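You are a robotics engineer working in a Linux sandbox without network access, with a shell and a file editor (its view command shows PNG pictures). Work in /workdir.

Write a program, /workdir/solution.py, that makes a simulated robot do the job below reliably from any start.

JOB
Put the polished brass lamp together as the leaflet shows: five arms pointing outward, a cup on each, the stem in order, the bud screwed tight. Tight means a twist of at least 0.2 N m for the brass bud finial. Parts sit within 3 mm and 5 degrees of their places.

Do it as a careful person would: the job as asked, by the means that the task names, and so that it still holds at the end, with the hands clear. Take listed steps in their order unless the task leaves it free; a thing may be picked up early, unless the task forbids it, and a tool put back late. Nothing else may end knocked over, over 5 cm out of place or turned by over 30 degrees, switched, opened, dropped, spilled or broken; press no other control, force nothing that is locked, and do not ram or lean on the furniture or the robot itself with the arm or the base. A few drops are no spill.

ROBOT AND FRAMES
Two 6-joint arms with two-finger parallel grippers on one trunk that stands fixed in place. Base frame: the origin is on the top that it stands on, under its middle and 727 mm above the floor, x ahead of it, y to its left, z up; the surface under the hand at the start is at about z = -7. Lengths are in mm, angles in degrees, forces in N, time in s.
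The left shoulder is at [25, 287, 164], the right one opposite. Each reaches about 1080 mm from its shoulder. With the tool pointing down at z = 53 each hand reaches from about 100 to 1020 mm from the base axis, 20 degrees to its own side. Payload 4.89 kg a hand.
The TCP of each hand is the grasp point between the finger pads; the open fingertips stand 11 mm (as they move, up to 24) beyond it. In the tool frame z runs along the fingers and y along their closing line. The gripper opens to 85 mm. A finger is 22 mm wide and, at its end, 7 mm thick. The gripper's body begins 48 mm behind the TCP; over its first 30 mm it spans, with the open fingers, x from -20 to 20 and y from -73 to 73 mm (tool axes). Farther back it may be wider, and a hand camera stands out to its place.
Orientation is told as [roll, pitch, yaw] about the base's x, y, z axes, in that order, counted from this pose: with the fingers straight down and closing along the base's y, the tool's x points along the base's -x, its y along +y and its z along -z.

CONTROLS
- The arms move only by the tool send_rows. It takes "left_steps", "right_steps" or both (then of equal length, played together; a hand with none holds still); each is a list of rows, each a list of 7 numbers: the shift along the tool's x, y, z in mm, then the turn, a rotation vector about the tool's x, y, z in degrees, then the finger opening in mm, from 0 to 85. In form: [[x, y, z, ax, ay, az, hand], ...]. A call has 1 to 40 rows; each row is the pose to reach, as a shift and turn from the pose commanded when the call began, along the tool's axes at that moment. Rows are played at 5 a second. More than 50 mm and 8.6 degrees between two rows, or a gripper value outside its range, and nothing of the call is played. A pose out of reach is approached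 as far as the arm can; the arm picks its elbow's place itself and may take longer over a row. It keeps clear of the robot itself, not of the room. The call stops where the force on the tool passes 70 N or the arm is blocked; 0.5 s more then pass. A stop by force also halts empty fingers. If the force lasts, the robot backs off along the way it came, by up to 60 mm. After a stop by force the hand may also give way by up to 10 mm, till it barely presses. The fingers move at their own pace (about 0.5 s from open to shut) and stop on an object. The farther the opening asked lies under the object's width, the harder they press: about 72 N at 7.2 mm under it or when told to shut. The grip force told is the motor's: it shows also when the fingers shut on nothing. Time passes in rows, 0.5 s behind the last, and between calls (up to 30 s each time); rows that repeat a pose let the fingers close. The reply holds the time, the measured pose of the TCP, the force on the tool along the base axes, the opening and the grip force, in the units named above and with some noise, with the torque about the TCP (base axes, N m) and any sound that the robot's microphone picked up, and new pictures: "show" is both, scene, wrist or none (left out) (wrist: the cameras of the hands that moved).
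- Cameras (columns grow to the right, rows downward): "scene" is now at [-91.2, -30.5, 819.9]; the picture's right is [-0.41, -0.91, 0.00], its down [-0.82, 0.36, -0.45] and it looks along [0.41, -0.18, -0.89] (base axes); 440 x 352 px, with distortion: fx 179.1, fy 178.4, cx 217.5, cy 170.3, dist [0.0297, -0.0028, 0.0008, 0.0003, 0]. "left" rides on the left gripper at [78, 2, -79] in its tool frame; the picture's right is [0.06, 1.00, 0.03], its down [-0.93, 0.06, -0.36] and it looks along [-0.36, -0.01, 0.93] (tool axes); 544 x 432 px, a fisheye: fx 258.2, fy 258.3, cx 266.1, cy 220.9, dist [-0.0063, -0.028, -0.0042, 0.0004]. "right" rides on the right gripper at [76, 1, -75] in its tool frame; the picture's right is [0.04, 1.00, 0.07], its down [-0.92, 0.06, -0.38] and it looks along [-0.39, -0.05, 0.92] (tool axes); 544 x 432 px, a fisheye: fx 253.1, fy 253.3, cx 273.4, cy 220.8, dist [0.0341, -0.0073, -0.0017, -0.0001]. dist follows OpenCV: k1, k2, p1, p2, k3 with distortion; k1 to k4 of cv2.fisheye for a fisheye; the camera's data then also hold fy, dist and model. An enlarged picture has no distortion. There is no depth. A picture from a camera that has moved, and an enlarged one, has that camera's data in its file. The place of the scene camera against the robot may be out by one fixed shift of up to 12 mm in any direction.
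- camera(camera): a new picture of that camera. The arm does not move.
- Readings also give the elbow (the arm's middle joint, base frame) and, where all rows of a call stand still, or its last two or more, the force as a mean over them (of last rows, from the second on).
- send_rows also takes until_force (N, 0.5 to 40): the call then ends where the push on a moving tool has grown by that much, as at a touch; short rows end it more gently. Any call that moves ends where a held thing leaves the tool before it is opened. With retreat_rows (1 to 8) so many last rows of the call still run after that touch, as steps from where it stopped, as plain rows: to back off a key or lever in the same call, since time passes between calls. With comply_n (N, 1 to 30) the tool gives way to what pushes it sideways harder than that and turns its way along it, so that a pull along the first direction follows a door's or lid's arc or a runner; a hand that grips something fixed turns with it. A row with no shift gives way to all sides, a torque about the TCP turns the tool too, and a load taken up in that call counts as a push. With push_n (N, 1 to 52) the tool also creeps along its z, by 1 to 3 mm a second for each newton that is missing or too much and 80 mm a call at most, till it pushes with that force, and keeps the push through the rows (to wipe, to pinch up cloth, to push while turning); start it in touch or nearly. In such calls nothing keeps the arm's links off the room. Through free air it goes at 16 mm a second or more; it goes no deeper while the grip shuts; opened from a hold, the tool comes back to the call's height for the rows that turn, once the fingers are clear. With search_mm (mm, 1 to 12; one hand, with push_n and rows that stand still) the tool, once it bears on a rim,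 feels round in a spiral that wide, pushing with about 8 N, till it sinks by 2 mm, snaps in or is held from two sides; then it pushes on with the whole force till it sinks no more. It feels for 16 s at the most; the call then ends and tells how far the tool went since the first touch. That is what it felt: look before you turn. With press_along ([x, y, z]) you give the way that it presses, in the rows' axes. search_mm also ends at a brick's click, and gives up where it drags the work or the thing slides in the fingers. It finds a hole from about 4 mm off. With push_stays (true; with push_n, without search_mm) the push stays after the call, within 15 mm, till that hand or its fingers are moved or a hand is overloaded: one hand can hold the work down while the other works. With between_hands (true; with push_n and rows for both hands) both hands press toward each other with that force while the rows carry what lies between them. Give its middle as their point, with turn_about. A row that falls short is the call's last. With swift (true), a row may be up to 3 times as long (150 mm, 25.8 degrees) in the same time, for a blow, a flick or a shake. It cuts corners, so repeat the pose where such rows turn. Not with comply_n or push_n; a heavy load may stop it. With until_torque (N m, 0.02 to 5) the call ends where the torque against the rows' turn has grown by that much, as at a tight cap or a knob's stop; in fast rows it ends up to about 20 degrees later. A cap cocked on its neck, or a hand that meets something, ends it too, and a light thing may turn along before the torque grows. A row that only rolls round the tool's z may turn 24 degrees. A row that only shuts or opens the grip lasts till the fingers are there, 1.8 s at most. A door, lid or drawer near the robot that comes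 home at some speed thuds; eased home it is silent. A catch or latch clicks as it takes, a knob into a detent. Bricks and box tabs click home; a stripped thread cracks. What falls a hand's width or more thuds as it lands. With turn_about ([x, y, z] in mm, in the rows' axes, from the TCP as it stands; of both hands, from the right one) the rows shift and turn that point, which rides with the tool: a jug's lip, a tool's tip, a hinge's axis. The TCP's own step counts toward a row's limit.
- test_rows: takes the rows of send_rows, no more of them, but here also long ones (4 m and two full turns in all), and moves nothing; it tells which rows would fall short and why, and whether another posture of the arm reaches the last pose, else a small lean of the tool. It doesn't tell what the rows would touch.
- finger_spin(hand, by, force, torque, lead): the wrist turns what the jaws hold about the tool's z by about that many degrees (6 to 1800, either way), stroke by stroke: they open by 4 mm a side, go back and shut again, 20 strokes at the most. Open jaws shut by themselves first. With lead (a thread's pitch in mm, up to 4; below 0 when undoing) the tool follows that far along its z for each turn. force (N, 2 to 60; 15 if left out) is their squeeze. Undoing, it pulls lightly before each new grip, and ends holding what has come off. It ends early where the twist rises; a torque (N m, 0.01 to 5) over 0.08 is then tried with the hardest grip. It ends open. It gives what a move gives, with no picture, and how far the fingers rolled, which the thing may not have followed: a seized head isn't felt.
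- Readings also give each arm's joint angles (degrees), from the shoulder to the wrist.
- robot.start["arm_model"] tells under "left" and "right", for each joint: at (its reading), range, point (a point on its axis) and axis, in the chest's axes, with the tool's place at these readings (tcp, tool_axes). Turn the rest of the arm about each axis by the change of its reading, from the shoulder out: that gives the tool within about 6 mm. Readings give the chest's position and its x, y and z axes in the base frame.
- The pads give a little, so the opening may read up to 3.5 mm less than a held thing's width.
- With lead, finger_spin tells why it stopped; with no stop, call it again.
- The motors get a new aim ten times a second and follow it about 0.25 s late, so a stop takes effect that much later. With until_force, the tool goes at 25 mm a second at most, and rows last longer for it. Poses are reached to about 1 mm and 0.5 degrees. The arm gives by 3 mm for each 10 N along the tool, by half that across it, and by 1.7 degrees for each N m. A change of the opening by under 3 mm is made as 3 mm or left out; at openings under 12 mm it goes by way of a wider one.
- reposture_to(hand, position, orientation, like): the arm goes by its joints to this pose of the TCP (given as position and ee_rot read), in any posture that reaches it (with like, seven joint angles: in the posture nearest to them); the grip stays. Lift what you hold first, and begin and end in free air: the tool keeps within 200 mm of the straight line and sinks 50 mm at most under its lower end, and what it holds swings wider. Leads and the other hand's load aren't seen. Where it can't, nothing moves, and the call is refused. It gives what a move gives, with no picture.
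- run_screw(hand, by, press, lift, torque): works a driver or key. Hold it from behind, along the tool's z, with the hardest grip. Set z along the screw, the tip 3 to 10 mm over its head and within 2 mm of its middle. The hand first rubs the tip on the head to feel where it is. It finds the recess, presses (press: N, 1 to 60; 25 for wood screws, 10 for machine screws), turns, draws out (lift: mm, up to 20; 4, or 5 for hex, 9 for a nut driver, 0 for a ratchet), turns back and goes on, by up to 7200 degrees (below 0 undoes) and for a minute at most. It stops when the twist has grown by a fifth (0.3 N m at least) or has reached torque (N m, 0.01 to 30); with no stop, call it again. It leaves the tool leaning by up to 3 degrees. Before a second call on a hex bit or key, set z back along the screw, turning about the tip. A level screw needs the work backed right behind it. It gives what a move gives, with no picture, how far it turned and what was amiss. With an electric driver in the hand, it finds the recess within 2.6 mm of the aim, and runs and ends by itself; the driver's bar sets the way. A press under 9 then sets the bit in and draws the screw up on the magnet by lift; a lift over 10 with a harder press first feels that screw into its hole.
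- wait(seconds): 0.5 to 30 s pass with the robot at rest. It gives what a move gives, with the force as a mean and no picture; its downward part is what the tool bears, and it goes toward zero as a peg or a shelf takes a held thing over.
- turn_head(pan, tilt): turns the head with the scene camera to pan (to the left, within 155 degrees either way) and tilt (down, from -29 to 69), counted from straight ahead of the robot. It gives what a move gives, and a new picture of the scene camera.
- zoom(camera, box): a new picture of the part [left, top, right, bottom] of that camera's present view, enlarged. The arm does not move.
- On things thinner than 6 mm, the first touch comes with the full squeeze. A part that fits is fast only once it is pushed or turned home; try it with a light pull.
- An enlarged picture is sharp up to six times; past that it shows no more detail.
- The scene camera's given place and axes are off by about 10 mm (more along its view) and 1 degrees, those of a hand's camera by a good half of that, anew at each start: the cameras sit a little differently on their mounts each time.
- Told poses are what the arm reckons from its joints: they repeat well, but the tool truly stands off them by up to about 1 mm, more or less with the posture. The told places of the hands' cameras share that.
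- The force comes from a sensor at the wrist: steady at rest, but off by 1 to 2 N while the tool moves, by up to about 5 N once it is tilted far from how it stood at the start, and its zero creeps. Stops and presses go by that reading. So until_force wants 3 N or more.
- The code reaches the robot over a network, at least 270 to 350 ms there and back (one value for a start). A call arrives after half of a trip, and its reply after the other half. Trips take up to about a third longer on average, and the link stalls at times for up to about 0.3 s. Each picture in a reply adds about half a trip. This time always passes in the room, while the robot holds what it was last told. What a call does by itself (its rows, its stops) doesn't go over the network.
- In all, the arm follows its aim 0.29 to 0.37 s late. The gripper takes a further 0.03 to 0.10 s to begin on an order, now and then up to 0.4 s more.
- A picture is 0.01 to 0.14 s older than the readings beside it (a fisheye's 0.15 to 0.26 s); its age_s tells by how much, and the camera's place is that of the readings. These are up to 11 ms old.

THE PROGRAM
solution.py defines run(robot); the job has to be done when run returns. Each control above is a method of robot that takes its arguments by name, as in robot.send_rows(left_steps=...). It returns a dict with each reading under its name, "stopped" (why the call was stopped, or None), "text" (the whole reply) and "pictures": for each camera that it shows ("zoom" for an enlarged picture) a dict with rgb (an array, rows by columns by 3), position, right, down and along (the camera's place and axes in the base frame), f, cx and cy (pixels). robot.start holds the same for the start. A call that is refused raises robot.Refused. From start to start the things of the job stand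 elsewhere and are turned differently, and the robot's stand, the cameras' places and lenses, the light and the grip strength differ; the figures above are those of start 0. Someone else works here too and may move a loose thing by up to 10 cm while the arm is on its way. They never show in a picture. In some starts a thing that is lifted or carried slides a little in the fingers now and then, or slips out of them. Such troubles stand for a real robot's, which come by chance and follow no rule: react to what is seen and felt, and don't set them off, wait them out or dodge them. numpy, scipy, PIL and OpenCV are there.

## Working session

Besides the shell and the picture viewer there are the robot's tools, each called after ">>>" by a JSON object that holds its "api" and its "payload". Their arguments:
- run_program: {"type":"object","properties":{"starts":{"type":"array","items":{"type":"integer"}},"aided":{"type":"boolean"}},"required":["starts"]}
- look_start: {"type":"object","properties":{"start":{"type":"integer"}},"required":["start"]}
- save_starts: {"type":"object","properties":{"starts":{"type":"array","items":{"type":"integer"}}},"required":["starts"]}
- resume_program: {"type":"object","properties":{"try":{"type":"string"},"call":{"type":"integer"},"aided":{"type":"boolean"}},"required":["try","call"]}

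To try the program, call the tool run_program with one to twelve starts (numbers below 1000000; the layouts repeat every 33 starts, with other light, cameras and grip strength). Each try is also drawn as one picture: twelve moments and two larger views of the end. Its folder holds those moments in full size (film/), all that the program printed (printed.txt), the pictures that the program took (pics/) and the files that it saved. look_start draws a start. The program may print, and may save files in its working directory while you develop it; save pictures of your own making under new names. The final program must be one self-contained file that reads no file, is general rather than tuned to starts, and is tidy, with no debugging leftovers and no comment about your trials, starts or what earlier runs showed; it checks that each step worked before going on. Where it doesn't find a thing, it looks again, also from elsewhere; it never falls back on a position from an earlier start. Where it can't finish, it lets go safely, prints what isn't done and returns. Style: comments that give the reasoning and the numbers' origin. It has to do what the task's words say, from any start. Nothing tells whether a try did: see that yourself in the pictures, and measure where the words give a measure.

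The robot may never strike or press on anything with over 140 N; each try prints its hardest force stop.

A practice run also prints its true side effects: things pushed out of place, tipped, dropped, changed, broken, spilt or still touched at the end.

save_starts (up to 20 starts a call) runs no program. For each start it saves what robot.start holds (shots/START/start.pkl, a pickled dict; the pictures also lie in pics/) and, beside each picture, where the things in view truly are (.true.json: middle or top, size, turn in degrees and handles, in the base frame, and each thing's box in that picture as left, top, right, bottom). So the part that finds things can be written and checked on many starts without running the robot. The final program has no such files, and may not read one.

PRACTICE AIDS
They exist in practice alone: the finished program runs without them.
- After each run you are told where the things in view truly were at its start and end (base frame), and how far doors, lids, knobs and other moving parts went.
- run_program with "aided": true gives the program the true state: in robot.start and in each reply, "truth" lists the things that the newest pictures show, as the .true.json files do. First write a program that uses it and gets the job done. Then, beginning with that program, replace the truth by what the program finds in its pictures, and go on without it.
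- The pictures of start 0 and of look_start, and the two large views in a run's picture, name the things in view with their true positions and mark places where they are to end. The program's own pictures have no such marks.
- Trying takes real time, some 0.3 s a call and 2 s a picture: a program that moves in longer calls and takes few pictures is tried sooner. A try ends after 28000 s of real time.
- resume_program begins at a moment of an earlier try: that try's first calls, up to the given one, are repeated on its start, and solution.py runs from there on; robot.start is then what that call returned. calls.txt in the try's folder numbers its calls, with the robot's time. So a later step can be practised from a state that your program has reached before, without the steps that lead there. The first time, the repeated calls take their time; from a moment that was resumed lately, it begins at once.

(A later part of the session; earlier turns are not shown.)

```bash
cd /workdir && cat src/40_rig.py
```

```text
# ----------------------------------------------------------------------------
# The workplace, and moving in it. The robot keeps clear only of itself, so
# every way is checked here against the furniture and all that has been seen.
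# ----------------------------------------------------------------------------

# The furniture is told in the bench frame, which is found from the mat: its origin lies
# in the mat's top, x runs across the mat to the back wall. Measured on rectified pictures.
MAT = Block((-150, -640, -9), (150, 180, 0))
TABLE = Block((-400, -1400, -80), (400, 545, -9))
RACK = Block((-135, -53, 0), (135, -27, 35))


def furniture(bench):
    def slope(name, foot, lean, low, high, margin):
        return Thing(Shape(name, [Block(low, high)]), bench @ pose(foot, rot(lean * EY)), margin)

    walls = [Block((400, -2000, -800), (900, 1000, 2000)), Block((-1200, -2000, -800), (-750, 1000, 2000)),
             Block((-1200, 545, -800), (900, 1000, 2000)), Block((-1200, -2000, -800), (900, -1400, 2000)),
             Block((100, -2000, 755), (400, 1000, 2000)),          # shelf
             Block((-300, -1190, -9), (-80, -860, 35))]            # a crumpled shirt
    return [Thing(Shape("table", [TABLE, MAT]), bench), Thing(Shape("rack", [RACK]), bench),
            slope("leaflet", (175, 0, -9), 19.4, (0, -100, 0), (200, 325, 320), 10),
            Thing(Shape("walls", walls), bench, 20),
            slope("brackets", (400, 0, 590), -56.6, (0, -1400, 0), (200, 545, 300), 5)]


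HEADROOM = 66    # mm over the mat: ways between places pass above any loose part, seen or not
BERTH = 12       # mm kept from everything on those ways
LEVERS = np.array([10, 10, 10, 6, 5, 2.5])   # mm that the hand moves for a degree of each joint, about
ROW_SHIFT, ROW_TURN = 46, 8                  # just under what one row may move
GIVE = 0.3                                   # mm that the arm yields to a newton along the tool


def strain(q):
    """A cost for joint angles within 30 degrees of their limits."""
    return 3 * np.maximum(30 - np.minimum(q - JOINT_LOW, JOINT_HIGH - q), 0).sum(-1)


def around(point, distances, elevations, headings=range(0, 360, 30)):
    """Places to look at a point from."""
    return np.array([point + d * rot(h * UP) @ rot(-e * EY) @ EX
                     for d in distances for e in elevations for h in headings])


# A straight way between a tool pose T and free air: `out` is the shift, q the joint angles along it.
Way = collections.namedtuple("Way", "cost T out q load opening")


class Trouble(Exception):
    """A step did not work out."""


class NoWay(Trouble):
    """An arm cannot get there."""


class Rig:
    """The robot with what it knows of its surroundings."""

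    def __init__(self, robot):
        self.robot, self.reading = robot, robot.start
        self.bench, self.room, self.things = np.eye(4), [], []
        self.headroom = ROD_TOP + 10   # until it is known where the rod stands
        self.hands = [Hand(self, side) for side in HANDS]
        self.hands[0].other, self.hands[1].other = self.hands[::-1]
        self.workers = list(self.hands)   # a hand whose camera cannot be calibrated only makes room
        self.random, self.whim = np.random.default_rng(0), 0   # `whim` shuffles the costs, to try a step another way
        self.lost_at = None               # where a part went missing

    def call(self, control, **arguments):
        try:
            reply = getattr(self.robot, control)(**arguments)
        except self.robot.Refused as refusal:
            raise Trouble(f"{control} was refused: {refusal}") from None
        if "left_position" in reply:
            self.reading = reply
        return reply

    def set_bench(self, bench, doubt=0):
        self.bench, self.room = bench, furniture(bench)
        for thing in self.room[1:]:
            thing.margin += doubt

    def whims(self, count):
        return self.random.uniform(0, self.whim, count)

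    @contextlib.contextmanager
    def without(self, part, but_with=()):
        """For planning ahead, to when a part has been picked up or others have been put on."""
        things, self.things = self.things, [t for t in self.things if t is not part] + list(but_with)
        try:
            yield
        finally:
            self.things = things

    def face(self, point, eyes, costs=0, but=(), hands=None):
        """Brings the camera that gets there best to one of the eyes. Gives its hand, or None."""
        options = [(*hand.vantage(point, eyes, costs, but), hand) for hand in hands or self.workers]
        for _, q, hand in sorted(options, key=lambda option: option[0]):
            with contextlib.suppress(NoWay):
                if q is not None:
                    hand.go([q])
                    return hand
        return None

    def zoom(self, camera, whole, point, radius):
        """An enlarged picture of a ball round a point. `whole` is the camera's present view."""
        middle = whole.project(point)
        half = max(radius * whole.scale(point), whole.size[0] / 12)   # no more detail past six times
        low, high = np.clip([middle - half, middle + half], 0, whole.size).round().astype(int)
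        if np.any(high - low < half / 2):
            raise Trouble("the place is out of the camera's view")
        return self.call("zoom", camera=camera, box=[*map(int, low), *map(int, high)])["pictures"]["zoom"]


class Hand:
    def __init__(self, rig, side):
        self.rig, self.side, self.other = rig, side, None
        self.aim, self.opening = self.T, 85.0   # as last commanded
        self.held = None                        # a Thing in the tool's frame
        self.way_out = None                     # while the tool is down among things: the pose that it came from
        self.lens = rig.reading["pictures"][side]
        self.camera, self.mount = inv(self.T) @ View(self.lens).told, np.eye(4)
        self.shoulder = Thing(Shape("shoulder", [Tube((0, 0, 0), (0, 0, 200), 90)]), pose(apply(MIRROR[side], SHOULDER)))

    def read(self, name):
        return np.array(self.rig.reading[f"{self.side}_{name}"], float)

    @property
    def T(self):
        return pose(self.read("position"),
                    Rotation.from_euler("xyz", self.read("ee_rot"), degrees=True).as_matrix() @ DOWN)

    @property
    def q(self):
        return np.delete(self.read("joint angles"), 2)   # the third reading is no real joint

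    # --- Clearance

    def links(self, q, opening, load):
        """The balls round each link for joint angles. The last link has the fingers, and any balls in `load`."""
        tool = np.vstack([LINKS[-1], finger_balls(opening), *load])
        return [carried(f, rows) for f, rows in zip(link_frames(self.side, q), LINKS[:-1] + [tool])]

    def body(self, q=None, count=len(LINKS)):
        """So many links of this arm as an obstacle, as it stands or at all the given joint angles."""
        load = [np.r_[self.held.centre, self.held.shape.radius]] if self.held else []
        links = self.links(self.q if q is None else q, self.opening, load)[:count]
        return Thing(Shape("robot arm", [Balls(np.concatenate(links, -2).reshape(-1, 4))]), margin=8)

    def obstacles(self, *but):
        return [t for t in self.rig.room + self.rig.things if t not in but] + [TRUNK, PEDESTALS[self.other.side]]

    def clearance(self, q, obstacles, opening, held=None):
        """For each row of joint angles: the least gap to the obstacles and to the arm itself
        (gaps over 60 mm count as 60), and the height of the lowest point over the mat."""
        if held:
            opening = max(opening, float(self.read("finger_gap")) * (held is self.held))
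        links = self.links(q, opening, [np.pad(apply(held.T, held.shape.skin), ((0, 0), (0, 1)))] if held else [])
        body, outer = np.concatenate(links, 1), np.concatenate(links[2:], 1)
        least = np.full(len(q), 60.0)
        for thing, rows in [(t, body) for t in obstacles] + [(PEDESTALS[self.side], outer)]:
            near = norm(rows[..., :3] - thing.centre) - rows[..., 3] < thing.shape.radius + thing.margin + 60
            if near.any():
                gaps = np.full(near.shape, 60.0)
                gaps[near] = thing.distance(rows[near][:, :3]) - rows[near][:, 3]
                least = np.minimum(least, gaps.min(1))
        for i, (inner, hand) in enumerate(zip(np.concatenate(links[:3], 1), links[-1][:, 4:])):
            # The hand's place against its own arm is well known, so a gap there counts threefold.
            least[i] = min(least[i], 3 * (cdist(inner[:, :3], hand[:, :3]) - inner[:, 3:] - hand[:, 3]).min())
        return least, (outer[..., 2] - outer[..., 3]).min(1) - self.rig.bench[2, 3]

    def leeway(self, q, obstacles, opening, held=None):
        """Clearance for ways between places, which also keep the headroom."""
        least, lowest = self.clearance(q, obstacles, opening, held)
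        return np.minimum(least, lowest - self.rig.headroom)

    def is_posture(self, q):
        """For each row of joint angles: whether it is how the arm would reach that tool pose."""
        return norm(joints_for(self.side, link_frames(self.side, q)[-1]) - q) < 1

    def can_swing(self, q):
        """For each row of joint angles: whether the shoulder, which stands far out, can turn that far."""
        pans = np.arange(JOINT_LOW[0], JOINT_HIGH[0], 3)
        rows = self.links(np.outer(pans, np.eye(6)[0]), 85, [])[0]
        gaps = np.min([(t.distance(rows[..., :3]) - rows[..., 3]).min(1) for t in self.obstacles()], 0)
        barred = pans[gaps < min(BERTH, np.interp(self.q[0], pans, gaps) - 3)]
        return ~np.any((q[:, :1] - barred) * (self.q[0] - barred) < 0, 1)

    def way_to(self, poses, opening, loads, rise, berth, part=None):
        """The cheapest Way to one of the tool poses that keeps `berth` mm from all but the ground, or None.

        `loads` are the part in the frame of each pose. The way leads straight up, by `rise` at least;
        if it is to pick up a `part` that sits in no hole, it may lead back along the fingers instead.
        """
        q = joints_for(self.side, poses)
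        crowding = np.maximum(450 - self.other.shoulder.distance(poses[:, :3, 3] - 200 * poses[:, :3, 2]), 0)
        askew = 200 * np.abs(poses[:, 2, 1]) + 3 * np.maximum(angle(poses[:, :3, 2], -UP) - 45, 0)   # level jaws are best
        costs = askew + strain(q) + 0.03 * norm((q - self.q) * LEVERS) + 0.3 * crowding + self.rig.whims(len(q))
        costs[~self.can_swing(q)] = np.inf
        order = np.argsort(costs)[:np.isfinite(costs).sum()]
        if not len(order):
            return None
        ground = self.rig.room[:2 if part and part.shape is BRANCH else 1]   # the table, and the rack
        others = self.obstacles(part, *ground) + [self.other.shoulder]
        order = order[self.clearance(q[order], ground, opening)[0] > 0.3]
        lengths, best = np.r_[0:30:7.5, 30:rise + 200:15], None
        for i, slant in itertools.product(order, range(2 if part and part.shape is not BRANCH else 1)):
            if best and costs[i] + 30 * slant >= best.cost or self.clearance(q[[i]], others, opening)[0] < berth:
                continue
            out = -poses[i, :3, 2] if slant else UP
            line = joints_for(self.side, pose(np.outer(lengths, out)) @ poses[i])
            line = line[:np.argmax(np.r_[np.isnan(line[:, 0]), True])]
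            room = self.leeway(line, self.obstacles() + [self.other.shoulder], opening, loads[i])
            free = np.flatnonzero((room > BERTH) & (lengths[:len(line)] >= rise))
            if not len(free):
                continue
            line = line[:free[0] + 1]
            least = self.clearance(line, others, opening)[0].min()
            if part:   # it may start in touch with a neighbour, but must not be lifted into anything
                least = min(least, 3 * self.clearance(line, others, opening, loads[i])[0].min() + 6)
            cost = costs[i] + 30 * slant + 1.5 * max(12 - least, 0) ** 2
            if least > berth and (not best or cost < best.cost):
                best = Way(cost, poses[i], lengths[free[0]] * out, line, loads[i], opening)
        return best

    # --- Moving

    def send(self, poses, **options):
        """Plays tool poses as rows. Gives why it was stopped, or None."""
        for first in range(0, len(poses), 40):
            steps = inv(self.aim) @ np.array(poses[first:first + 40])
            rows = np.c_[steps[:, :3, 3], rotvec(steps[:, :3, :3]), np.full(len(steps), self.opening)]
            stopped = self.rig.call("send_rows", **{f"{self.side}_steps": rows.round(3).tolist()}, **options)["stopped"]
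            self.aim = self.T if stopped else self.aim @ steps[-1]
            if self.held and (self.read("finger_gap") < 3 or "left the tool" in (stopped or "")):
                name, self.rig.lost_at, self.held = self.held.shape.name, self.T[:3, 3], None
                raise Trouble(f"the {name} slipped out of the fingers")
            if stopped:
                return stopped
        return None

    def follow(self, poses):
        """Plays poses that are expected to touch nothing, and checks the arrival."""
        stopped = self.send([*poses, poses[-1]])   # the arm lags by about a row
        if stopped:
            raise Trouble(f"the {self.side} arm {stopped}")
        # Rows count from the commanded pose, which is not told. The tool sticks up to 0.5 mm off
        # it, so a reading corrects the reckoning only in part, unless the two are far apart.
        off = inv(self.aim) @ self.T
        off = np.r_[off[:3, 3], rotvec(off[:3, :3])]
        self.aim = self.T if norm(off) > 1.5 else nudge(self.aim, 0.25 * off)
        if norm(off) > 15:
            raise Trouble(f"the {self.side} arm fell short")

    def straight(self, goal, step, start=None):
        """Poses on the straight way to a goal, at most `step` mm apart."""
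        start = self.aim if start is None else start
        way = inv(start) @ goal
        shift, turn = way[:3, 3], rotvec(way[:3, :3])
        share = np.linspace(0, 1, 2 + int(max(norm(shift) / step, norm(turn) / ROW_TURN)))[1:, None]
        return list(start @ pose(share * shift, rot(share * turn)))

    def move(self, goal, step=30):
        self.follow(self.straight(goal, step))

    def feel(self, poses, force):
        """Plays poses on a straight line until the tool meets so many newtons. Gives the mm left to go."""
        goal, along = poses[-1], unit(poses[-1][:3, 3] - self.aim[:3, 3])
        stopped = self.send(poses, until_force=force)
        short = (goal - self.T)[:3, 3] @ along
        if "as much as was asked" in (stopped or ""):   # the commanded pose then stays on the line
            self.aim = pose(-short * along) @ goal
        elif not stopped and short > 2 + GIVE * force:
            self.aim = self.T
            raise Trouble(f"the {self.side} arm fell short")
        return short

    def withdraw(self):
        """Feels its way back into free air, unless it is there."""
        goal, self.way_out = self.way_out, None
        if goal is not None and norm(way := (goal - self.aim)[:3, 3]) > 5:
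            if norm(way[:2]) < 8:   # straight up, off any guide
                way[:2] = 0
            if self.feel(self.straight(pose(way) @ self.aim, 5), 15) > 8:
                raise Trouble(f"the {self.side} hand caught on something")

    def grip(self, opening):
        self.opening = float(opening)
        self.send([self.aim])
        return float(self.read("finger_gap"))

    def route(self, goal):
        """Corners of a free way in joint space: trees grown from both ends, then cut short."""
        start, obstacles, random = self.q, self.obstacles() + [self.other.body()], self.rig.random
        ends = np.array([start, goal])
        cramped = self.leeway(ends, obstacles, self.opening, self.held)

        def free_part(a, b):
            q = np.linspace(a, b, 2 + int(norm((b - a) * LEVERS) / BERTH))[1:]
            # Close to an end that is cramped itself, it is enough to gain room.
            needed = np.minimum((cramped - 3 + 0.1 * cdist(q * LEVERS, ends * LEVERS)).min(1), BERTH)
            free = self.leeway(q, obstacles, self.opening, self.held) >= needed
            free &= self.is_posture(q) | (norm((q - start) * LEVERS) < 60)
            return q[:np.argmin(np.r_[free, False])], free.all()

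        def grow(tree, target):
            branch = min(tree, key=lambda b: norm((b[-1] - target) * LEVERS))
            q, reached = free_part(branch[-1], target)
            if reached or len(q) > 4:
                tree.append(branch + [target if reached else q[-3]])
            return reached

        trees = [[start]], [[goal]]
        for attempt in range(400):
            one, two = trees[attempt % 2], trees[1 - attempt % 2]
            if attempt:
                spread = min(60 + 6 * attempt, 500)   # try small detours first, upward ones above all
                detour = (random.normal(size=6) - (0, 0.7, 0.7, 0.8, 0, 0)) * spread / LEVERS
                grow(one, np.clip(start + random.random() * (goal - start) + detour, JOINT_LOW, JOINT_HIGH))
            if grow(two, one[-1][-1]):
                break
        else:
            raise NoWay(f"no free way for the {self.side} arm")
        corners = trees[0][-1] + trees[1][-1][-2::-1]
        for _ in range(2 * (len(corners) > 2)):   # once from either end
            rest = [q for a, b in zip(corners, corners[1:]) for q in np.linspace(a, b, 4)[1:]]
            corners = corners[:1]
            while rest:
                far = next((i for i in range(len(rest) - 1, 0, -1) if free_part(corners[-1], rest[i])[1]), 0)
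                corners, rest = corners + [rest[far]], rest[far + 1:]
            corners.reverse()
        return corners

    def travel(self, goal):
        """Goes to joint angles by a free way."""
        if norm((goal - self.q) * LEVERS) < 3:
            return
        corners, self.way_out = self.route(goal), None
        for a, b in zip(corners, corners[1:]):   # a call for each leg, as the arm would cut the corners
            fine = link_frames(self.side, np.linspace(a, b, 1000))[-1]
            steps = inv(fine[:-1]) @ fine[1:]
            rows = np.cumsum(np.maximum(norm(steps[:, :3, 3]) / ROW_SHIFT, norm(rotvec(steps[:, :3, :3])) / ROW_TURN))
            marks = np.linspace(0, rows[-1], 2 + int(rows[-1]))[1:-1]
            self.follow([*fine[np.searchsorted(rows, marks)], fine[-1]])

    def park(self, shape, gap):
        """Moves this arm well away from a shape, unless it is `gap` mm clear of it already."""
        def room(q):
            return self.clearance(q, [Thing(shape, margin=150)], self.opening, self.held)[0] + 140

        if room(self.q[None])[0] > gap:
            return
        # Either the tool points down from a more or less folded arm, or the arm just shifts aside.
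        folds = (0, 95), (-15, 112), (-30, 125), (-45, 110), (-45, 140), (-60, 125), (-20, 60)
        parks = np.vstack([[(pan, lift, elbow, lift + elbow, 90, 0) for pan in range(-150, 151, 15) for lift, elbow in folds],
                           self.q + self.rig.random.normal(size=(150, 6)) * (20, 20, 20, 15, 10, 20)])
        obstacles = self.obstacles() + [self.other.body()]
        parks = parks[self.is_posture(parks) & self.can_swing(parks)]
        parks = parks[np.minimum(self.leeway(parks, obstacles, self.opening, self.held), room(parks)) > BERTH]
        costs = 0.15 * norm((parks - self.q) * LEVERS) + strain(parks) - room(parks) + self.rig.whims(len(parks))
        for q in parks[np.argsort(costs)[:12:4]]:
            with contextlib.suppress(NoWay):
                return self.travel(q)
        raise NoWay(f"the {self.side} arm cannot make room")

    def go(self, q):
        """Has the other arm make room for a row of joint angles, and goes to the last of them."""
        work = [q[0], q[len(q) // 2], q[-1]]
        try:
            self.other.park(self.body(np.array([*np.linspace(self.q, q[-1], 6)[1:-1], *work])).shape, 35)
        except NoWay:   # then this arm has to go round it
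            self.other.park(self.body(np.array(work)).shape, 35)
        self.travel(q[-1])

    # --- Looking

    def fingers(self):
        """The hand's own parts that its camera sees."""
        gap = float(self.read("finger_gap"))
        pads = [Block((-11.5, y, fingertip(gap) - 38), (11.5, y + 8, fingertip(gap) + 0.5))
                for y in (gap / 2, -gap / 2 - 8)]
        rows = np.vstack([finger_balls(gap), LINKS[-1][LINKS[-1][:, 0] == 0]])
        return Thing(Shape("fingers", pads + [Balls(rows)]), self.T)

    def vantage(self, point, eyes, costs=0, but=()):
        """The cheapest (cost, joint angles) that put the camera at one of `eyes`, facing a point."""
        costs = costs + np.zeros(len(eyes))
        probes = point + np.vstack([np.zeros(3), 15 * np.eye(3)[:2], -15 * np.eye(3)[:2]])
        walls = [t for t in self.obstacles(*but) if t is not self.rig.room[0]] + [PEDESTALS[self.side]]
        costs += [600 * np.any([t.hides(eye, probes) for t in walls if t.distance(point) > 0], 0).mean() for eye in eyes]
        # The point is kept 10 degrees over the picture's middle, away from the fingers.
        rolls = pose(axes=rot(np.outer(np.arange(0, 360, 30), UP)) @ rot(-10 * EX)) @ inv(self.camera @ self.mount)
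        q = joints_for(self.side, np.concatenate([pose(eye, axes_along(point - eye)) @ rolls for eye in eyes]))
        costs = np.repeat(costs, len(rolls)) + 0.25 * norm((q - self.q) * LEVERS) + strain(q)
        costs[~self.can_swing(q)] = np.inf
        order, obstacles = np.argsort(costs)[:np.isfinite(costs).sum()], self.obstacles() + [self.other.shoulder]
        for some in (order[i:i + 30] for i in range(0, len(order), 30)):
            for i in some[self.leeway(q[some], obstacles, self.opening, self.held) > BERTH]:
                if not self.body(q[i], 4).hides(eyes[i // len(rolls)], point[None])[0]:
                    return costs[i], q[i]
        return np.inf, None

    def look(self, point=None, radius=None, but=()):
        """The camera's whole view, or an enlarged one of a ball round a point."""
        if point is None:
            picture = self.rig.call("camera", camera=self.side)["pictures"][self.side]
        else:
            whole = View(self.lens)
            whole.T = self.T @ self.camera @ self.mount
            picture = self.rig.zoom(self.side, whole, point, radius)
        blockers = [Thing(t.shape, t.T) for t in self.rig.things + self.rig.room[1:3] if t not in but]
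        if self.held and self.held not in but:
            blockers.append(Thing(self.held.shape, self.T @ self.held.T, 1))
        return View(picture, self.mount, blockers + [self.fingers(), self.body(count=4), self.other.body(), TRUNK, *PEDESTALS.values()])
```

```bash
cd /workdir && cat src/50_find.py
```

```text
# ----------------------------------------------------------------------------
# Finding the mat, the foot and the loose parts.
# ----------------------------------------------------------------------------

MAT_MIDDLE, BRAID = (MAT.low + MAT.high) * (0.5, 0.5, 0), 6   # a light braid, 6 mm wide, hems the dark mat


def find_mat(views, guess, reach, turns, cell, slack):
    """The bench frame that lays the mat's outline best on the braid, and how much braid was seen.

    It looks `reach` mm round the guess; the views may disagree by `slack` mm.
    """
    sides = np.round(((MAT.high - MAT.low)[:2] - BRAID) / cell).astype(int)
    spare, beside = round(reach / cell), round(7 / cell) + 1
    ground = grid(*((np.arange(-spare, n + spare + 1) - n / 2) * cell for n in sides))
    frames = [guess @ pose(MAT_MIDDLE, rot(turn * UP)) for turn in turns]
    scores = np.zeros((len(views), len(turns), 2 * spare + 1, 2 * spare + 1), np.float32)
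    for view, maps in zip(views, scores):
        green = np.log(view.rgb[..., 1].astype(np.float32) + 16)
        for frame, score in zip(frames, maps):
            uv = view.project(apply(frame, ground))
            light, red = sample(green, uv), sample(view.channels[..., 1], uv) * view.within(uv)
            for axis, inward in itertools.product((0, 1), (1, -1)):
                # The braid is much lighter than the red mat on one side, and no darker than the table.
                inner, outer = (light - np.roll(light, -way * beside, axis) for way in (inward, -inward))
                braid = np.clip(np.minimum(inner, outer + 0.08) / 0.25, 0, 1) \
                    * np.clip(np.roll(red, -inward * beside, axis) / 0.15 - 1.3, 0, 1)
                run = np.cumsum(np.moveaxis(braid, axis, 0), 1)
                run = run[:2 * spare + 1] if inward > 0 else run[sides[axis]:]
                score += np.moveaxis(run[:, sides[1 - axis]:] - run[:, :2 * spare + 1], 0, axis) / (2 * sides.sum())
    window = np.array([1, round(slack / cell), round(slack / cell)])
    agreed = sum(ndimage.maximum_filter(s, 2 * window + 1) + 0.1 * s for s in scores)
    k, *shift = np.unravel_index(agreed.argmax(), agreed.shape)
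    return frames[k] @ pose(np.r_[np.subtract(shift, spare) * cell, 0] - MAT_MIDDLE), agreed.max() / 1.1


TWO_ENDED = (BALL, COLUMN, COLLAR)   # these are the same either way up


def attitudes(shape, sight):
    """The ways that a loose part may lie, about 15 degrees apart. `sight` points to the camera."""
    if shape is BRANCH:   # on either side; it rests on its plate's rim, which tips it by 3 degrees
        return [rot(turn * UP) @ rot(-3 * EY) @ rot(side * EX) for turn in range(0, 360, 10) for side in (90, -90)]
    return [axes_along(sight) @ rot(roll * UP) @ rot(aspect * EY)
            for aspect in range(0, 91 if shape in TWO_ENDED else 181, 15)
            for roll in np.linspace(0, 360, max(round(24 * np.sin(np.radians(aspect))), 1), endpoint=False)]


def height_over_ground(bench, points):
    p = into(bench, points)
    on_mat = np.all((p[..., :2] > MAT.low[:2]) & (p[..., :2] < MAT.high[:2]), -1)
    return p[..., 2] - np.where(on_mat, 0, TABLE.high[2])


def settled(bench, shape, T, eye):
    """The pose slid along the line of sight until the part rests on the mat or the table."""
    sight = eye - apply(T, shape.centre)
    for _ in range(2):
        T = pose(-sight / sight[2] * height_over_ground(bench, apply(T, shape.skin)).min()) @ T
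    return T


def fit_lying(bench, shape, T, views, reaches=(3, 2, 1.5, 1, 0.7, 0.7), lean=10):
    """Refines the pose of a part that rests on the bench."""
    for reach in reaches:
        T, support = fit(shape, settled(bench, shape, T, views[0].eye), views, [reach], (3, 3, 0.1, lean, lean, lean))
    return T, support


def proof(support):
    """How strongly edge points speak for a fit. Those of a wrong shape find about half the full support."""
    return support.sum() - 0.5 * len(support)


def share(support):
    """The mean support, marked down where only a few points are in view."""
    return support.sum() / (len(support) + 5)


def recognise(rig, view, place, radius, kinds, but=()):
    """The part that lies within `radius` of a place, as a Thing, or None if none is plain to see."""
    fits = []
    for shape in kinds:
        coarse = view.shrunk(place, 24 / min(shape.radius, 35))   # so that 15 degrees make a few pixels
        shifts = disc(radius, 1.5 / coarse.scale(place))
        poses = pose(place, np.array(attitudes(shape, view.eye - place))) @ pose(-shape.centre)
        guesses = [(T, 10) for score, T in sweep(coarse, shape, poses, shifts)[:5] if score > 0.3]
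        if shape is not BRANCH:
            guesses += [(T, 0) for _, T in sweep(coarse, shape, [pose(place - shape.centre)], shifts)]
        for T, lean in guesses:
            T, support = fit_lying(rig.bench, shape, T, [view], lean=lean)
            if all(t.distance(apply(T, shape.centre)) > 6 for t in rig.things if t not in but):
                fits.append((proof(support) + 3 * (not lean), lean, Thing(shape, T)))
    if not fits:
        return None
    _, lean, best = max(fits, key=lambda f: f[0])
    best.T, support = fit_lying(rig.bench, best.shape, best.T, [view], (2, 1, 0.7, 0.7), lean)
    rival = max([0] + [p for p, _, t in fits if t.shape is not best.shape and norm(t.centre - best.centre) < 20])
    in_view = view.part_in_view(best.shape, best.T)
    note("recognise", view, place=place, best=(best.shape.name, best.T), share=share(support), proof=proof(support), rival=rival, in_view=in_view)
    return best if share(support) > 0.64 and proof(support) > max(1.3 * rival, 20) and in_view > 0.65 else None


def glints(rig, view, spot):
    """Yields the places in a whole view that look like brass and are not explained, the plainest first."""
    cell, along = 2, np.arange(-330, 330, 2)
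    plan = grid(along, along, -3) + into(rig.bench, spot) * (1, 1, 0)
    ground = apply(rig.bench, plan)
    rough = ground[1::3, 1::3]
    clear = good_sight(view, rough.reshape(-1, 3), 1.15).reshape(rough.shape[:2])
    off_braid = np.abs(box_distance(plan[..., :2], MAT.low[:2], MAT.high[:2]) + 1) > 10
    flat = sample(view.channels, view.project(ground))
    gx, gy = (cv2.Sobel(flat, cv2.CV_32F, *d, scale=1 / 8) for d in ((1, 0), (0, 1)))
    known, tried = list(rig.things), np.zeros(ground.shape[:2], bool)
    for _ in range(10):
        for thing in set(rig.things) - set(known):
            clear &= ~thing.hides(view.eye, rough.reshape(-1, 3)).reshape(clear.shape)
        known = list(rig.things)
        mask = np.kron(ndimage.minimum_filter(clear, 5), np.ones((3, 3), np.float32))
        # A straight edge has slopes in one direction only; a part has them in all.
        xx, xy, yy = (cv2.GaussianBlur((a * b).sum(-1) * mask * off_braid, (0, 0), 12 / cell)
                      for a, b in ((gx, gx), (gx, gy), (gy, gy)))
        busy = np.sqrt(np.maximum((xx + yy) / 2 - np.hypot((xx - yy) / 2, xy), 0))
        # Brass has far more green than blue, unlike the mat, the braid and the robot.
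        yellow = ndimage.maximum_filter(cv2.blur(flat[..., 2] * mask, (3, 3)), 15)
        score = busy * np.clip(4 * yellow - 1.2, 0, 1) * mask * ~tried
        peak = np.unravel_index(score.argmax(), score.shape)
        if score[peak] < 0.025:
            return
        tried |= norm(ground - ground[peak]) < 30
        sight = view.eye - ground[peak]
        note("glint", None, score=score[peak], busy=busy[peak], yellow=yellow[peak])
        yield ground[peak] + sight / sight[2] * (14 - height_over_ground(rig.bench, ground[peak]))


def good_sight(view, points, stretch=1.0):
    """Which points are in view, near enough and from high enough to make out a part."""
    sight = view.eye - points
    good = (norm(sight) < 480 * stretch) & (angle(sight, UP) < 46 * stretch)
    good[good] = view.sees(points[good], 12)
    return good


STEM = (BELL, BALL, COLUMN, BOWL, COLLAR)
KIT = collections.Counter([*STEM, BUD] + 5 * [BRANCH, CUP])


def survey(rig, near=None, looks=16):
    """Looks over the bench until all parts of the kit are known; first `near` a place, if given."""
    cells = grid(np.arange(-390, 391, 20), np.arange(-1000, 531, 20), 8)
    far = MAT.distance(cells) if near is None else norm((cells - into(rig.bench, near))[..., :2])
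    chance, cells = np.exp(-far / 80), apply(rig.bench, cells)
    for thing in rig.room[1:] + rig.things + [TRUNK, *PEDESTALS.values()]:
        chance *= np.minimum(thing.distance(cells), thing.distance(cells + 40 * UP)) > 5
    for _ in range(looks):
        missing = KIT - collections.Counter(t.shape for t in rig.things)
        if not missing:
            return
        spot = cells.reshape(-1, 3)[np.argmax(ndimage.gaussian_filter(chance, 4) * chance ** 0.3)]
        eyes = around(spot, [300, 380], [58, 72])
        hand = rig.face(spot, eyes, rig.random.uniform(0, 60, len(eyes)))
        chance[norm(cells - spot) < (30 if hand else 100)] *= 0.1
        if not hand:
            continue
        whole = hand.look()
        note("whole", whole, spot=spot)
        seen = ndimage.binary_erosion(good_sight(whole, cells.reshape(-1, 3)).reshape(chance.shape))
        left = np.where(seen, 0.01, 1)
        for place in glints(rig, whole, spot):
            kinds = [shape for shape in KIT if shape is not BRANCH or shape in missing]
            if whole.sees(place[None]).all() and (part := recognise(rig, hand.look(place, 70), place, 32, kinds)):
                rig.things.append(part)
            else:   # worth a look from elsewhere
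                left[norm(cells - place) < 40] = 0.5
        chance *= left


def fit_foot(view, guesses, radius, doubt=(10, 10, 10, 0.5, 0.5, 0)):
    """Finds the foot within `radius` of any of the guessed poses; gives its pose and share of support."""
    best = sweep(view.shrunk(guesses[0][:3, 3], 0.6), PLAIN_FOOT, guesses, disc(radius, 2.5))
    T, support = fit(PLAIN_FOOT, best[0][1] if best else guesses[0], [view], (5, 4, 3, 2, 1.5, 1, 1), doubt)
    return pose(T[:3, 3], guesses[0][:3, :3]), share(support)


def turned_to_sockets(T, views):
    """The foot's pose turned about the rod so that its sockets lie on the seen ones."""
    def support(turned):
        return sum(edge_equations(view, SOCKETS, turned, 1.0)[3].sum() for view in views)

    return max((T @ pose(axes=rot(turn * UP)) for turn in range(-36, 36, 2)), key=support)


def spot_foot(rig):
    """Looks for the foot, wherever on the mat it stands. Gives its pose, the hand and its whole view."""
    guesses = pose(apply(rig.bench, grid(np.arange(-200, 201, 40), np.arange(-640, 181, 40)).reshape(-1, 3)))
    for offset in (0, 0, -200, 200):
        spot = apply(rig.bench, MAT_MIDDLE + offset * EY)
        eyes = around(spot, [450, 500], [66, 74])
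        hand = rig.face(spot, eyes, rig.random.uniform(0, 60, len(eyes)))
        if hand:
            whole = hand.look()
            T = fit_foot(whole, guesses, 30)[0]
            T, seen = fit_foot(hand.look(apply(T, 60 * UP), 110), [T], 20)
            note("spot", whole, T=T, share=seen)
            if seen > 0.5:
                return T, hand, whole
    raise Trouble("the foot was not found")


def calibrate(hand, foot):
    """Measures the foot's place and the camera's true place on the hand together, from four sides.

    Once the foot's place is known, it is kept, and two sides will do for the other hand.
    """
    hub, views, places, known = apply(foot.T, 80 * UP), [], [], not foot.margin
    home = heading(hand.shoulder.T[:3, 3] - hub)
    for elevation, turn in ((45, -70), (65, 0), (32, 30), (55, 100), (50, -30), (60, 60), (70, 180), (40, -120)):
        eyes = around(hub, [260, 340, 420], [elevation], home + turn + np.array([-20, 0, 20]))
        if len(views) < 4 and hand.rig.face(hub, eyes, 3 * norm(eyes - hub), [foot], [hand]):
            view = hand.look(hub, 80, [foot])
            T, seen = fit_foot(view, [foot.T], 35)
            note("foot", view, T=T, share=seen)
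            if seen > 0.5:
                views.append(view)
                places.append(T[:3, 3] - (view.eye - view.told[:3, 3]))
    if len(views) < 3 - known:
        raise Trouble("the foot could not be seen from enough sides")
    # First the shifts alone: the foot stands where it was seen, plus the camera's shift.
    doubt = np.array(3 * [0.5 if known else 50] + [1e-3, 1e-3, 5] + [10, 10, 10, 1, 1, 1])
    shifts = solve(np.vstack([np.c_[np.eye(3), -v.told[:3, :3]] for v in views]), np.ravel(places - foot.T[:3, 3]),
                   np.ones(3 * len(views)), 1 / np.r_[doubt[:3], doubt[6:9]] ** 2)
    T, mount = pose(shifts[:3]) @ foot.T, pose(shifts[3:])
    for reach in (4, 3, 2, 1.5, 1.2, 1, 0.7, 0.7):
        for view in views:
            view.T = view.told @ mount
        if reach == 1:
            T = turned_to_sockets(T, views)
        own, lens, offsets, support = map(np.concatenate, zip(*(edge_equations(v, FOOT, T, reach) for v in views)))
        gone = np.r_[(T - foot.T)[:3, 3] @ T[:3, :3], 0, 0, 0, mount[:3, 3], rotvec(mount[:3, :3])]
        step = solve(np.c_[own, lens], offsets, support / reach ** 2, 1 / doubt ** 2, -gone)
        T, mount = nudge(T, step[:6], FOOT.centre), nudge(mount, step[6:])
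    note("calibrated", None, side=hand.side, T=T, mount=mount, share=share(support))
    if share(support) < 0.6:
        raise Trouble("the views of the foot disagree")
    hand.mount, foot.T, foot.margin = mount, T, 0


def find_branches(rig):
    """Finds the branches that stand in the rack's five holes, whichever way they point.

    They tell the rack's place better than the mat does, so the bench is moved to suit them.
    """
    middle, offsets = apply(rig.bench, (0, 0, 40)), []
    holes = [rig.bench @ pose((x, -40, 35.2)) for x in range(-112, 113, 56)]
    for _ in range(4):
        eyes = around(middle, [300], [55, 65])
        hand = holes and rig.face(middle, eyes, rig.random.uniform(0, 100, len(eyes)))
        for hole in list(holes) if hand else []:
            view = hand.look(hole[:3, 3], 95)
            poses = [hole @ pose(axes=rot(turn * UP) @ rot(3 * EY)) for turn in range(0, 360, 90)]
            for _, T in sweep(view.shrunk(middle, 1.0), BRANCH, poses, disc(10, 1))[:1]:
                T, support = fit(BRANCH, T, [view], (3, 2, 1.5, 1, 0.7, 0.7), (3, 3, 0.3, 2, 2, 3))
                note("branch", view, T=T, off=into(hole, T[:3, 3]), share=share(support))
                if share(support) > 0.42:
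                    rig.things.append(Thing(BRANCH, T))
                    offsets.append((T - hole)[:3, 3] * (1, 1, 0))
                    holes = [h for h in holes if h is not hole]
    if offsets:
        rig.set_bench(pose(np.median(offsets, 0)) @ rig.bench)


def get_bearings(rig):
    """Finds the bench and the foot, and calibrates both hand cameras. Gives the foot."""
    views = [View(picture) for picture in rig.reading["pictures"].values()]
    bench, braid = find_mat(views, pose((350, 350, 4)), 560, np.arange(-48, 40, 2), 5, 15)
    rig.set_bench(bench, 25)
    for hand in rig.hands:   # up over the rod, wherever that is
        if hand.T[2, 3] < ROD_TOP + 70:
            hand.move(pose((ROD_TOP + 75 - hand.T[2, 3]) * UP) @ hand.T)
    T, hand, whole = spot_foot(rig)
    foot = Thing(FOOT, T, 20)
    rig.things, rig.headroom = [foot], HEADROOM
    calibrate(hand, foot)
    whole.T, bench[2, 3] = whole.told @ hand.mount, foot.T[2, 3]
    bench, braid = find_mat([whole], bench, 45, np.arange(-3, 3.1, 0.25), 1.5, 0)
    note("bench", None, T=bench, braid=braid)
    rig.set_bench(bench)
    try:
        calibrate(hand.other, foot)
    except Trouble:
        rig.workers = [hand]
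    return foot
```

```bash
cd /workdir && cat src/60_work.py
```

```text
# ----------------------------------------------------------------------------
# Handling the parts.
# ----------------------------------------------------------------------------

# Where a part is held: a `point` on its axis where it is `width` wide, `inset` mm from the fingertips.
# A pitch leans the hand off the part's axis, with the camera high if positive. `pitches` are those
# that keep the palm off the rod and the fingers off the parts below, the best first.
Grip = collections.namedtuple("Grip", "point width inset pitches")
GRIPS = {BRANCH: Grip((4.4, 0, 14.5), 12, 8.5, (-22, -30, -16, -40, 42, 50)),
         BELL: Grip((0, 0, 8.5), 40, 5.5, (-38, -44, 58)),
         BALL: Grip((0, 0, 14), 38, 8, (-38, -44, 58)),
         COLUMN: Grip((0, 0, 48), 30, 8.5, (0, -20, 20, -40, 45, -50)),
         BOWL: Grip((0, 0, 26), 20, 9, (0, -15, 15)),
         COLLAR: Grip((0, 0, 10), 32, 7, (0, -15, 15, -30, 30)),
         BUD: Grip((0, 0, 35), 30, 8, (0,)),
         CUP: Grip((0, 0, 22), 40, 8.5, (0, -15, 15, -30, 30, -45, 45)),
         FOOT: Grip((0, 0, 235), 8, 18, (0,))}
TO_STAND = (0, -15, 15, -30, 30, -45, 45, -55, 55, 65, 75)            # pitches for standing a part on the bench
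TO_LAY = (90, -90, 70, -70, 110, -110, 50, -50, 135, -135, 125, -125)   # and for laying it on its side
FINE = (3, 2, 1.5, 1, 1, 0.7, 0.7)   # mm; how far each round of a fit looks for edges

# Where to try next if a part stands flat on a rim. Chamfers catch from about 1.2 mm off.
PECKS = [radius * rot(turn * UP) @ EX for radius, count in ((1.8, 6), (3.4, 6))
         for turn in np.linspace(0, 360, count, endpoint=False)]

Plan = collections.namedtuple("Plan", "cost hand part take")


def grasps(shape, T, pitch):
    """Tool poses that hold a part with this pitch, from all sides that it may be held from."""
    grip = GRIPS[shape]
    turns = [180 * (pitch < 0)] if shape is BRANCH else heading(T[2]) + np.arange(0, 360, 15)
    axes = T[:3, :3] @ rot(np.outer(turns, UP)) @ rot(pitch * EY) @ DOWN
    # Leaning pads take the part near their lower corner, which keeps that corner off the ground.
    across = np.clip(-2 * axes[:, 2, 0], -1, 1) * (11 - grip.inset)
    return pose(apply(T, grip.point), axes) @ pose(-np.outer(across, EX) - (fingertip(grip.width) - grip.inset) * UP)


def way_to_take(hand, part, pitch, berth):
    """The best Way to pick a part up with this pitch, or None."""
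    shape, ends = part.shape, [part.T]
    if shape in TWO_ENDED:
        ends.append(nudge(part.T, np.r_[0, 0, 0, 180 * EX], shape.centre))
    pairs = [(tool, Thing(shape, inv(tool) @ T)) for T in ends for tool in grasps(shape, T, pitch)]
    poses = np.array([tool for tool, _ in pairs])
    return hand.way_to(poses, GRIPS[shape].width + 12, [load for _, load in pairs], 40, berth, part)


def way_to_put(hand, load, goal, rise):
    """The best Way to bring a load to a pose, turned anyhow about its axis unless it is a branch, or None."""
    turns = [0] if load.shape is BRANCH else np.arange(0, 360, 10)
    poses = goal @ pose(axes=rot(np.outer(turns, UP))) @ inv(load.T)
    return hand.way_to(poses, GRIPS[load.shape].width + 9, [load] * len(poses), rise, 0.3)


def plan_move(rig, parts, goal, rise, pitches, berth):
    """The best Plan for a hand to pick up one of the parts so that it can bring it to the goal, or None."""
    plans = []
    for rank, pitch in enumerate(pitches):
        for hand in rig.workers:
            takes = [(take, part) for part in parts if (take := way_to_take(hand, part, pitch, berth))]
            if takes:
                take, part = min(takes, key=lambda pair: pair[0].cost)
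                with rig.without(part):
                    if put := way_to_put(hand, take.load, goal, rise):
                        plans.append(Plan(take.cost + put.cost + 10 * rank, hand, part, take))
        if any(plan.cost < 250 + 100 * rank for plan in plans):   # good enough
            break
    return min(plans, key=lambda plan: plan.cost, default=None)


def look_again(hand, part):
    """Measures a loose part anew, from elsewhere if need be. Forgets it if it is gone."""
    rig, shape = hand.rig, part.shape
    for attempt in range(3):
        if attempt:
            eyes = around(part.centre, [240], [50, 65])
            hand = rig.face(part.centre, eyes, rig.random.uniform(0, 150, len(eyes)), [part])
            if not hand:
                break
        view = hand.look(part.centre, shape.radius + 25, [part])
        if shape is BRANCH:
            T, support = fit(shape, part.T, [view], FINE, (2, 2, 0.1, 2, 2, 2))
        else:
            T, support = fit_lying(rig.bench, shape, part.T, [view], lean=5 * (1 < angle(part.axis, UP) < 179))
        note("again", view, best=(shape.name, T), moved=apply(T, shape.centre) - part.centre, share=share(support), in_view=view.part_in_view(shape, T))
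        if share(support) > (0.45 if shape is BRANCH else 0.62):
            part.T = T
            return
        if view.part_in_view(shape, part.T) > 0.7 and attempt:
            break
    rig.things.remove(part)
    rig.lost_at = part.centre
    raise Trouble(f"the {shape.name} is no longer where it was seen")


def close_on(hand, part, tool, held_at):
    """Feels its way down to a tool pose and shuts the fingers on the part, which is `held_at` in that frame."""
    name, width, opening = part.shape.name, GRIPS[part.shape].width, hand.opening
    if hand.feel(hand.straight(tool, 5), 7) > 3:
        raise Trouble(f"the fingers met something over the {name}")
    load = Thing(part.shape, inv(hand.T) @ tool @ held_at)
    gap = hand.grip(0)
    note("gripped", None, gap=gap, F=hand.read("ft_force"), off=(inv(tool) @ hand.T)[:3, 3])
    if abs(gap - width) > 3:
        hand.grip(opening)
        raise Trouble(f"the fingers shut to {gap:.0f} mm, which is not the {name}'s width")
    hand.rig.things.remove(part)
    hand.held = load


def pick(plan):
    """Picks a part up and lifts it clear."""
    _, hand, part, take = plan
    note("pick", None, side=hand.side, part=part.shape.name, T=take.T, out=take.out, cost=plan.cost)
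    grasp = inv(part.T) @ take.T
    hand.opening = take.opening
    hand.go(take.q)
    look_again(hand, part)
    tool = part.T @ grasp
    if norm((tool - take.T)[:3, 3]) > 4 or angle(tool[:3, :3].T, take.T[:3, :3].T).max() > 6:
        raise Trouble(f"the {part.shape.name} lies otherwise than was thought")
    hand.go(take.q)   # the look may have taken it away
    hand.way_out = pose(take.out) @ tool
    hand.move(hand.way_out)
    close_on(hand, part, tool, take.load.T)
    hand.withdraw()


def measure_held(hand):
    """Measures how the part sits in the fingers. Gives how far that is from what was thought, in mm."""
    held, tool = hand.held, hand.T
    shape, axes, thought = held.shape, tool[:3, :3], tool @ held.T
    centre, pinch = apply(thought, [shape.centre, GRIPS[shape].point])
    view = hand.look(centre, shape.radius + 15, [held])
    # The pads leave it free only to slide along them and to swing about the closing line.
    swung = pose(pinch, rot(np.outer(np.arange(-60, 61, 4), axes[:, 1]))) @ pose(-pinch) @ thought
    slides = sweep(view.shrunk(centre, 1.2), shape, swung, disc(20, 1) @ axes.T[[0, 2, 1]])
    fits = [fit(shape, T, [view], FINE[1:], (1, 0.5, 1, 1, 3, 1), axes) for _, T in [(0, thought)] + slides[:3]]
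    T, support = max(fits, key=lambda f: share(f[1]) + 0.05 * (f is fits[0]))
    note("held", view, best=(shape.name, T), moved=(apply(T, shape.centre) - centre) @ axes, turn=rotvec(T[:3, :3] @ thought[:3, :3].T) @ axes, share=share(support), plain=share(fits[0][1]), gap=hand.read("finger_gap"))
    before, held.T = apply(held.T, shape.skin), inv(tool) @ T
    return norm(apply(held.T, shape.skin) - before).max()


def bring(hand, goal, rise):
    """Carries the held part to over a goal, and measures it there. Gives the Way down."""
    for _ in range(3):
        put = way_to_put(hand, Thing(hand.held.shape, hand.held.T), goal, rise)
        if not put:
            raise NoWay(f"the {hand.held.shape.name} cannot be put there as it is held")
        hand.go(put.q)
        if measure_held(hand) < 2.5:
            hand.way_out = hand.aim
            return put
    raise Trouble(f"the {hand.held.shape.name} keeps sliding in the fingers")


def tool_for(hand, goal):
    """The tool pose, near the present one, that has the held part at the goal."""
    now = hand.aim @ hand.held.T
    if hand.held.shape is not BRANCH:
        goal = pose(goal[:3, 3], axes_along(goal[:3, 2], now[:3, 0]))
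    return goal @ inv(hand.held.T)


def let_go(hand, put):
    """Opens the fingers. Gives the part as it was left."""
    part, hand.held = Thing(hand.held.shape, hand.T @ hand.held.T), None
    hand.rig.things.append(part)
    hand.grip(put.opening)
    return part


def set_down(hand, goal):
    """Puts the held part on the bench."""
    put = bring(hand, goal, 40)
    tool = tool_for(hand, goal)
    hand.move(pose(put.out) @ tool)
    if hand.feel(hand.straight(pose(-1.5 * UP) @ tool, 4), 5) > 6:
        raise Trouble(f"the {hand.held.shape.name} met something over the bench")
    let_go(hand, put).T = goal
    hand.withdraw()


def free_spots(rig, shape, tilt):
    """Poses on the bench, with room all round, for a part tilted so far: the roomiest and handiest first."""
    plan = grid(np.arange(-110, 291, 20), np.arange(-760, 301, 20)).reshape(-1, 3)
    plan = plan[np.abs(box_distance(plan[:, :2], MAT.low[:2], MAT.high[:2])) >= 40]
    spots = apply(rig.bench, plan)
    spots[:, 2] -= height_over_ground(rig.bench, spots)
    room = np.min([t.distance(spots + z * UP) - 50 * (t.shape is FOOT)   # the branches will stand out over it
                   for t in rig.room[1:] + rig.things + [TRUNK] for z in (15, 100)], 0)
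    stretch = np.abs([norm(spots - hand.shoulder.T[:3, 3]) - 560 for hand in rig.workers])
    costs = 3 * np.maximum(110 - room, 0) + 0.3 * stretch.mean(0) + rig.whims(len(spots))
    costs[room < 55] = np.inf
    attitudes, poses = [rot(turn * UP) @ rot(tilt * EY) for turn in (180, 120, -120, 60, -60)[:5 if tilt else 1]], []
    for _ in range(8):
        if np.isfinite(costs).any():
            spot = spots[costs.argmin()]
            costs[norm(spots - spot) < 90] = np.inf
            poses += [pose(spot - (shape.skin @ axes[2]).min() * UP, axes) for axes in attitudes]
    return poses


def shift(rig, part, berth, tilt=0, wanted=lambda moved: True):
    """Moves a part to a free spot where it is `wanted`, upright or tilted. Tells whether there was a way to."""
    pitches = [pitch for pitch in (TO_LAY if tilt else TO_STAND)
               if any(way_to_take(hand, part, pitch, berth) for hand in rig.workers)]
    with rig.without(part):
        spots = free_spots(rig, part.shape, tilt) if pitches else []
    for spot in spots:
        plan = plan_move(rig, [part], spot, 40, pitches, berth)
        with rig.without(part):
            good = plan and wanted(Thing(part.shape, spot))
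        if good:
            pick(plan)
            set_down(plan.hand, spot)
            return True
    return False


def lay_elsewhere(rig, part, berth):
    """Lays a part that isn't upright on its side on a free spot, from where it can be stood up."""
    tilt = angle(part.axis, UP)
    if tilt < 30 or tilt > 150 and part.shape in TWO_ENDED:
        return False
    return shift(rig, part, berth, tilt if tilt < 130 else 90,
                 lambda moved: any(way_to_take(hand, moved, 45, BERTH) for hand in rig.workers))


def put_aside(hand):
    """Frees a hand: sets what it holds down upright, or else as it hangs."""
    for tilt in (0, angle((hand.T @ hand.held.T)[:3, 2], UP)):
        for spot in free_spots(hand.rig, hand.held.shape, tilt):
            if way_to_put(hand, hand.held, spot, 40):
                return set_down(hand, spot)
    raise NoWay(f"there is no place to put the {hand.held.shape.name} down")


def fetch(lamp, shape, goal, rise):
    """Gets a part of this shape into a hand, held so that it can go to the goal. Gives that hand.

    A part that cannot be taken so where it lies is first moved to a free spot;
    if it cannot be taken at all, its neighbours are.
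    """
    rig = lamp.rig
    for berth in (3, 3, 3, 3, 1, 1, 1):
        def direct(*parts):
            return plan_move(rig, parts, goal, rise, GRIPS[shape].pitches, berth)

        # Those nearest to the lamp come first, as it grows over them.
        parts = sorted(lamp.loose(shape), key=lambda part: norm((part.T - lamp.foot.T)[:2, 3]))
        if not parts:
            raise Trouble(f"no loose {shape.name} can be found")
        for some in [[part] for part in parts] if shape is BRANCH else [parts]:
            if plan := direct(*some):
                pick(plan)
                return plan.hand
        movable = lamp.loose(*STEM, BUD, CUP)
        own = [part for part in parts if part in movable]
        if not (any(shift(rig, part, berth, 0, direct) for part in own)
                or any(lay_elsewhere(rig, part, berth) for part in own)):
            neighbours = sorted(movable, key=lambda t: t.distance(parts[0].centre))
            any(shift(rig, t, berth) or lay_elsewhere(rig, t, berth)
                for t in neighbours if t not in parts and t.distance(parts[0].centre) < 90)
    raise Trouble(f"the {shape.name} cannot be got at")


def lower_onto(hand, seat, entry, rests):
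    """Lowers the held part to its seat; its guide (socket, rod or pin) begins `entry` mm higher.

    Where it meets the rim, it is lifted and tried a little aside: sliding it about on the rim
    would drag the lamp, which moves at about 5 N. If it `rests` on the seat, that has to be felt.
    """
    home, up, offset, pecks = tool_for(hand, seat), seat[:3, 2], np.zeros(3), iter(PECKS)
    name, end = hand.held.shape.name, -3.5 * rests

    def over(height):
        return pose(offset + height * up) @ home

    height = entry + 4
    hand.move(over(height), 20)
    free = hand.read("ft_force")
    for _ in range(len(PECKS)):
        if height > entry - 4:
            height = hand.feel(hand.straight(over(max(entry - 7, end)), 1.5), 6) + max(entry - 7, end)
        if height < entry - 4:   # on the guide, where a firmer push overcomes any binding
            height = hand.feel(hand.straight(over(end), 4), 16) + end
        push = (hand.read("ft_force") - free) * (1, 1, 0)
        note("peck", None, height=height, entry=entry, offset=offset, F=hand.read("ft_force") - free, at=(hand.T - over(height))[:2, 3])
        if rests and height < end + 0.6:
            raise Trouble(f"the {name} missed its seat")
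        if height < 2:
            return hand.move(over(height))   # takes the push off
        if norm(push) > 0.8:   # a chamfer or the guide's flank shows the way
            offset = offset + 0.6 * unit(push)
        elif height > entry - 3:
            offset = next(pecks)
        hand.move(pose((height + 2.5 - (hand.aim - home)[:3, 3] @ up) * up) @ hand.aim)
        height += 2.5
        hand.move(over(height))
    raise Trouble(f"the {name} does not go down to its seat")
```

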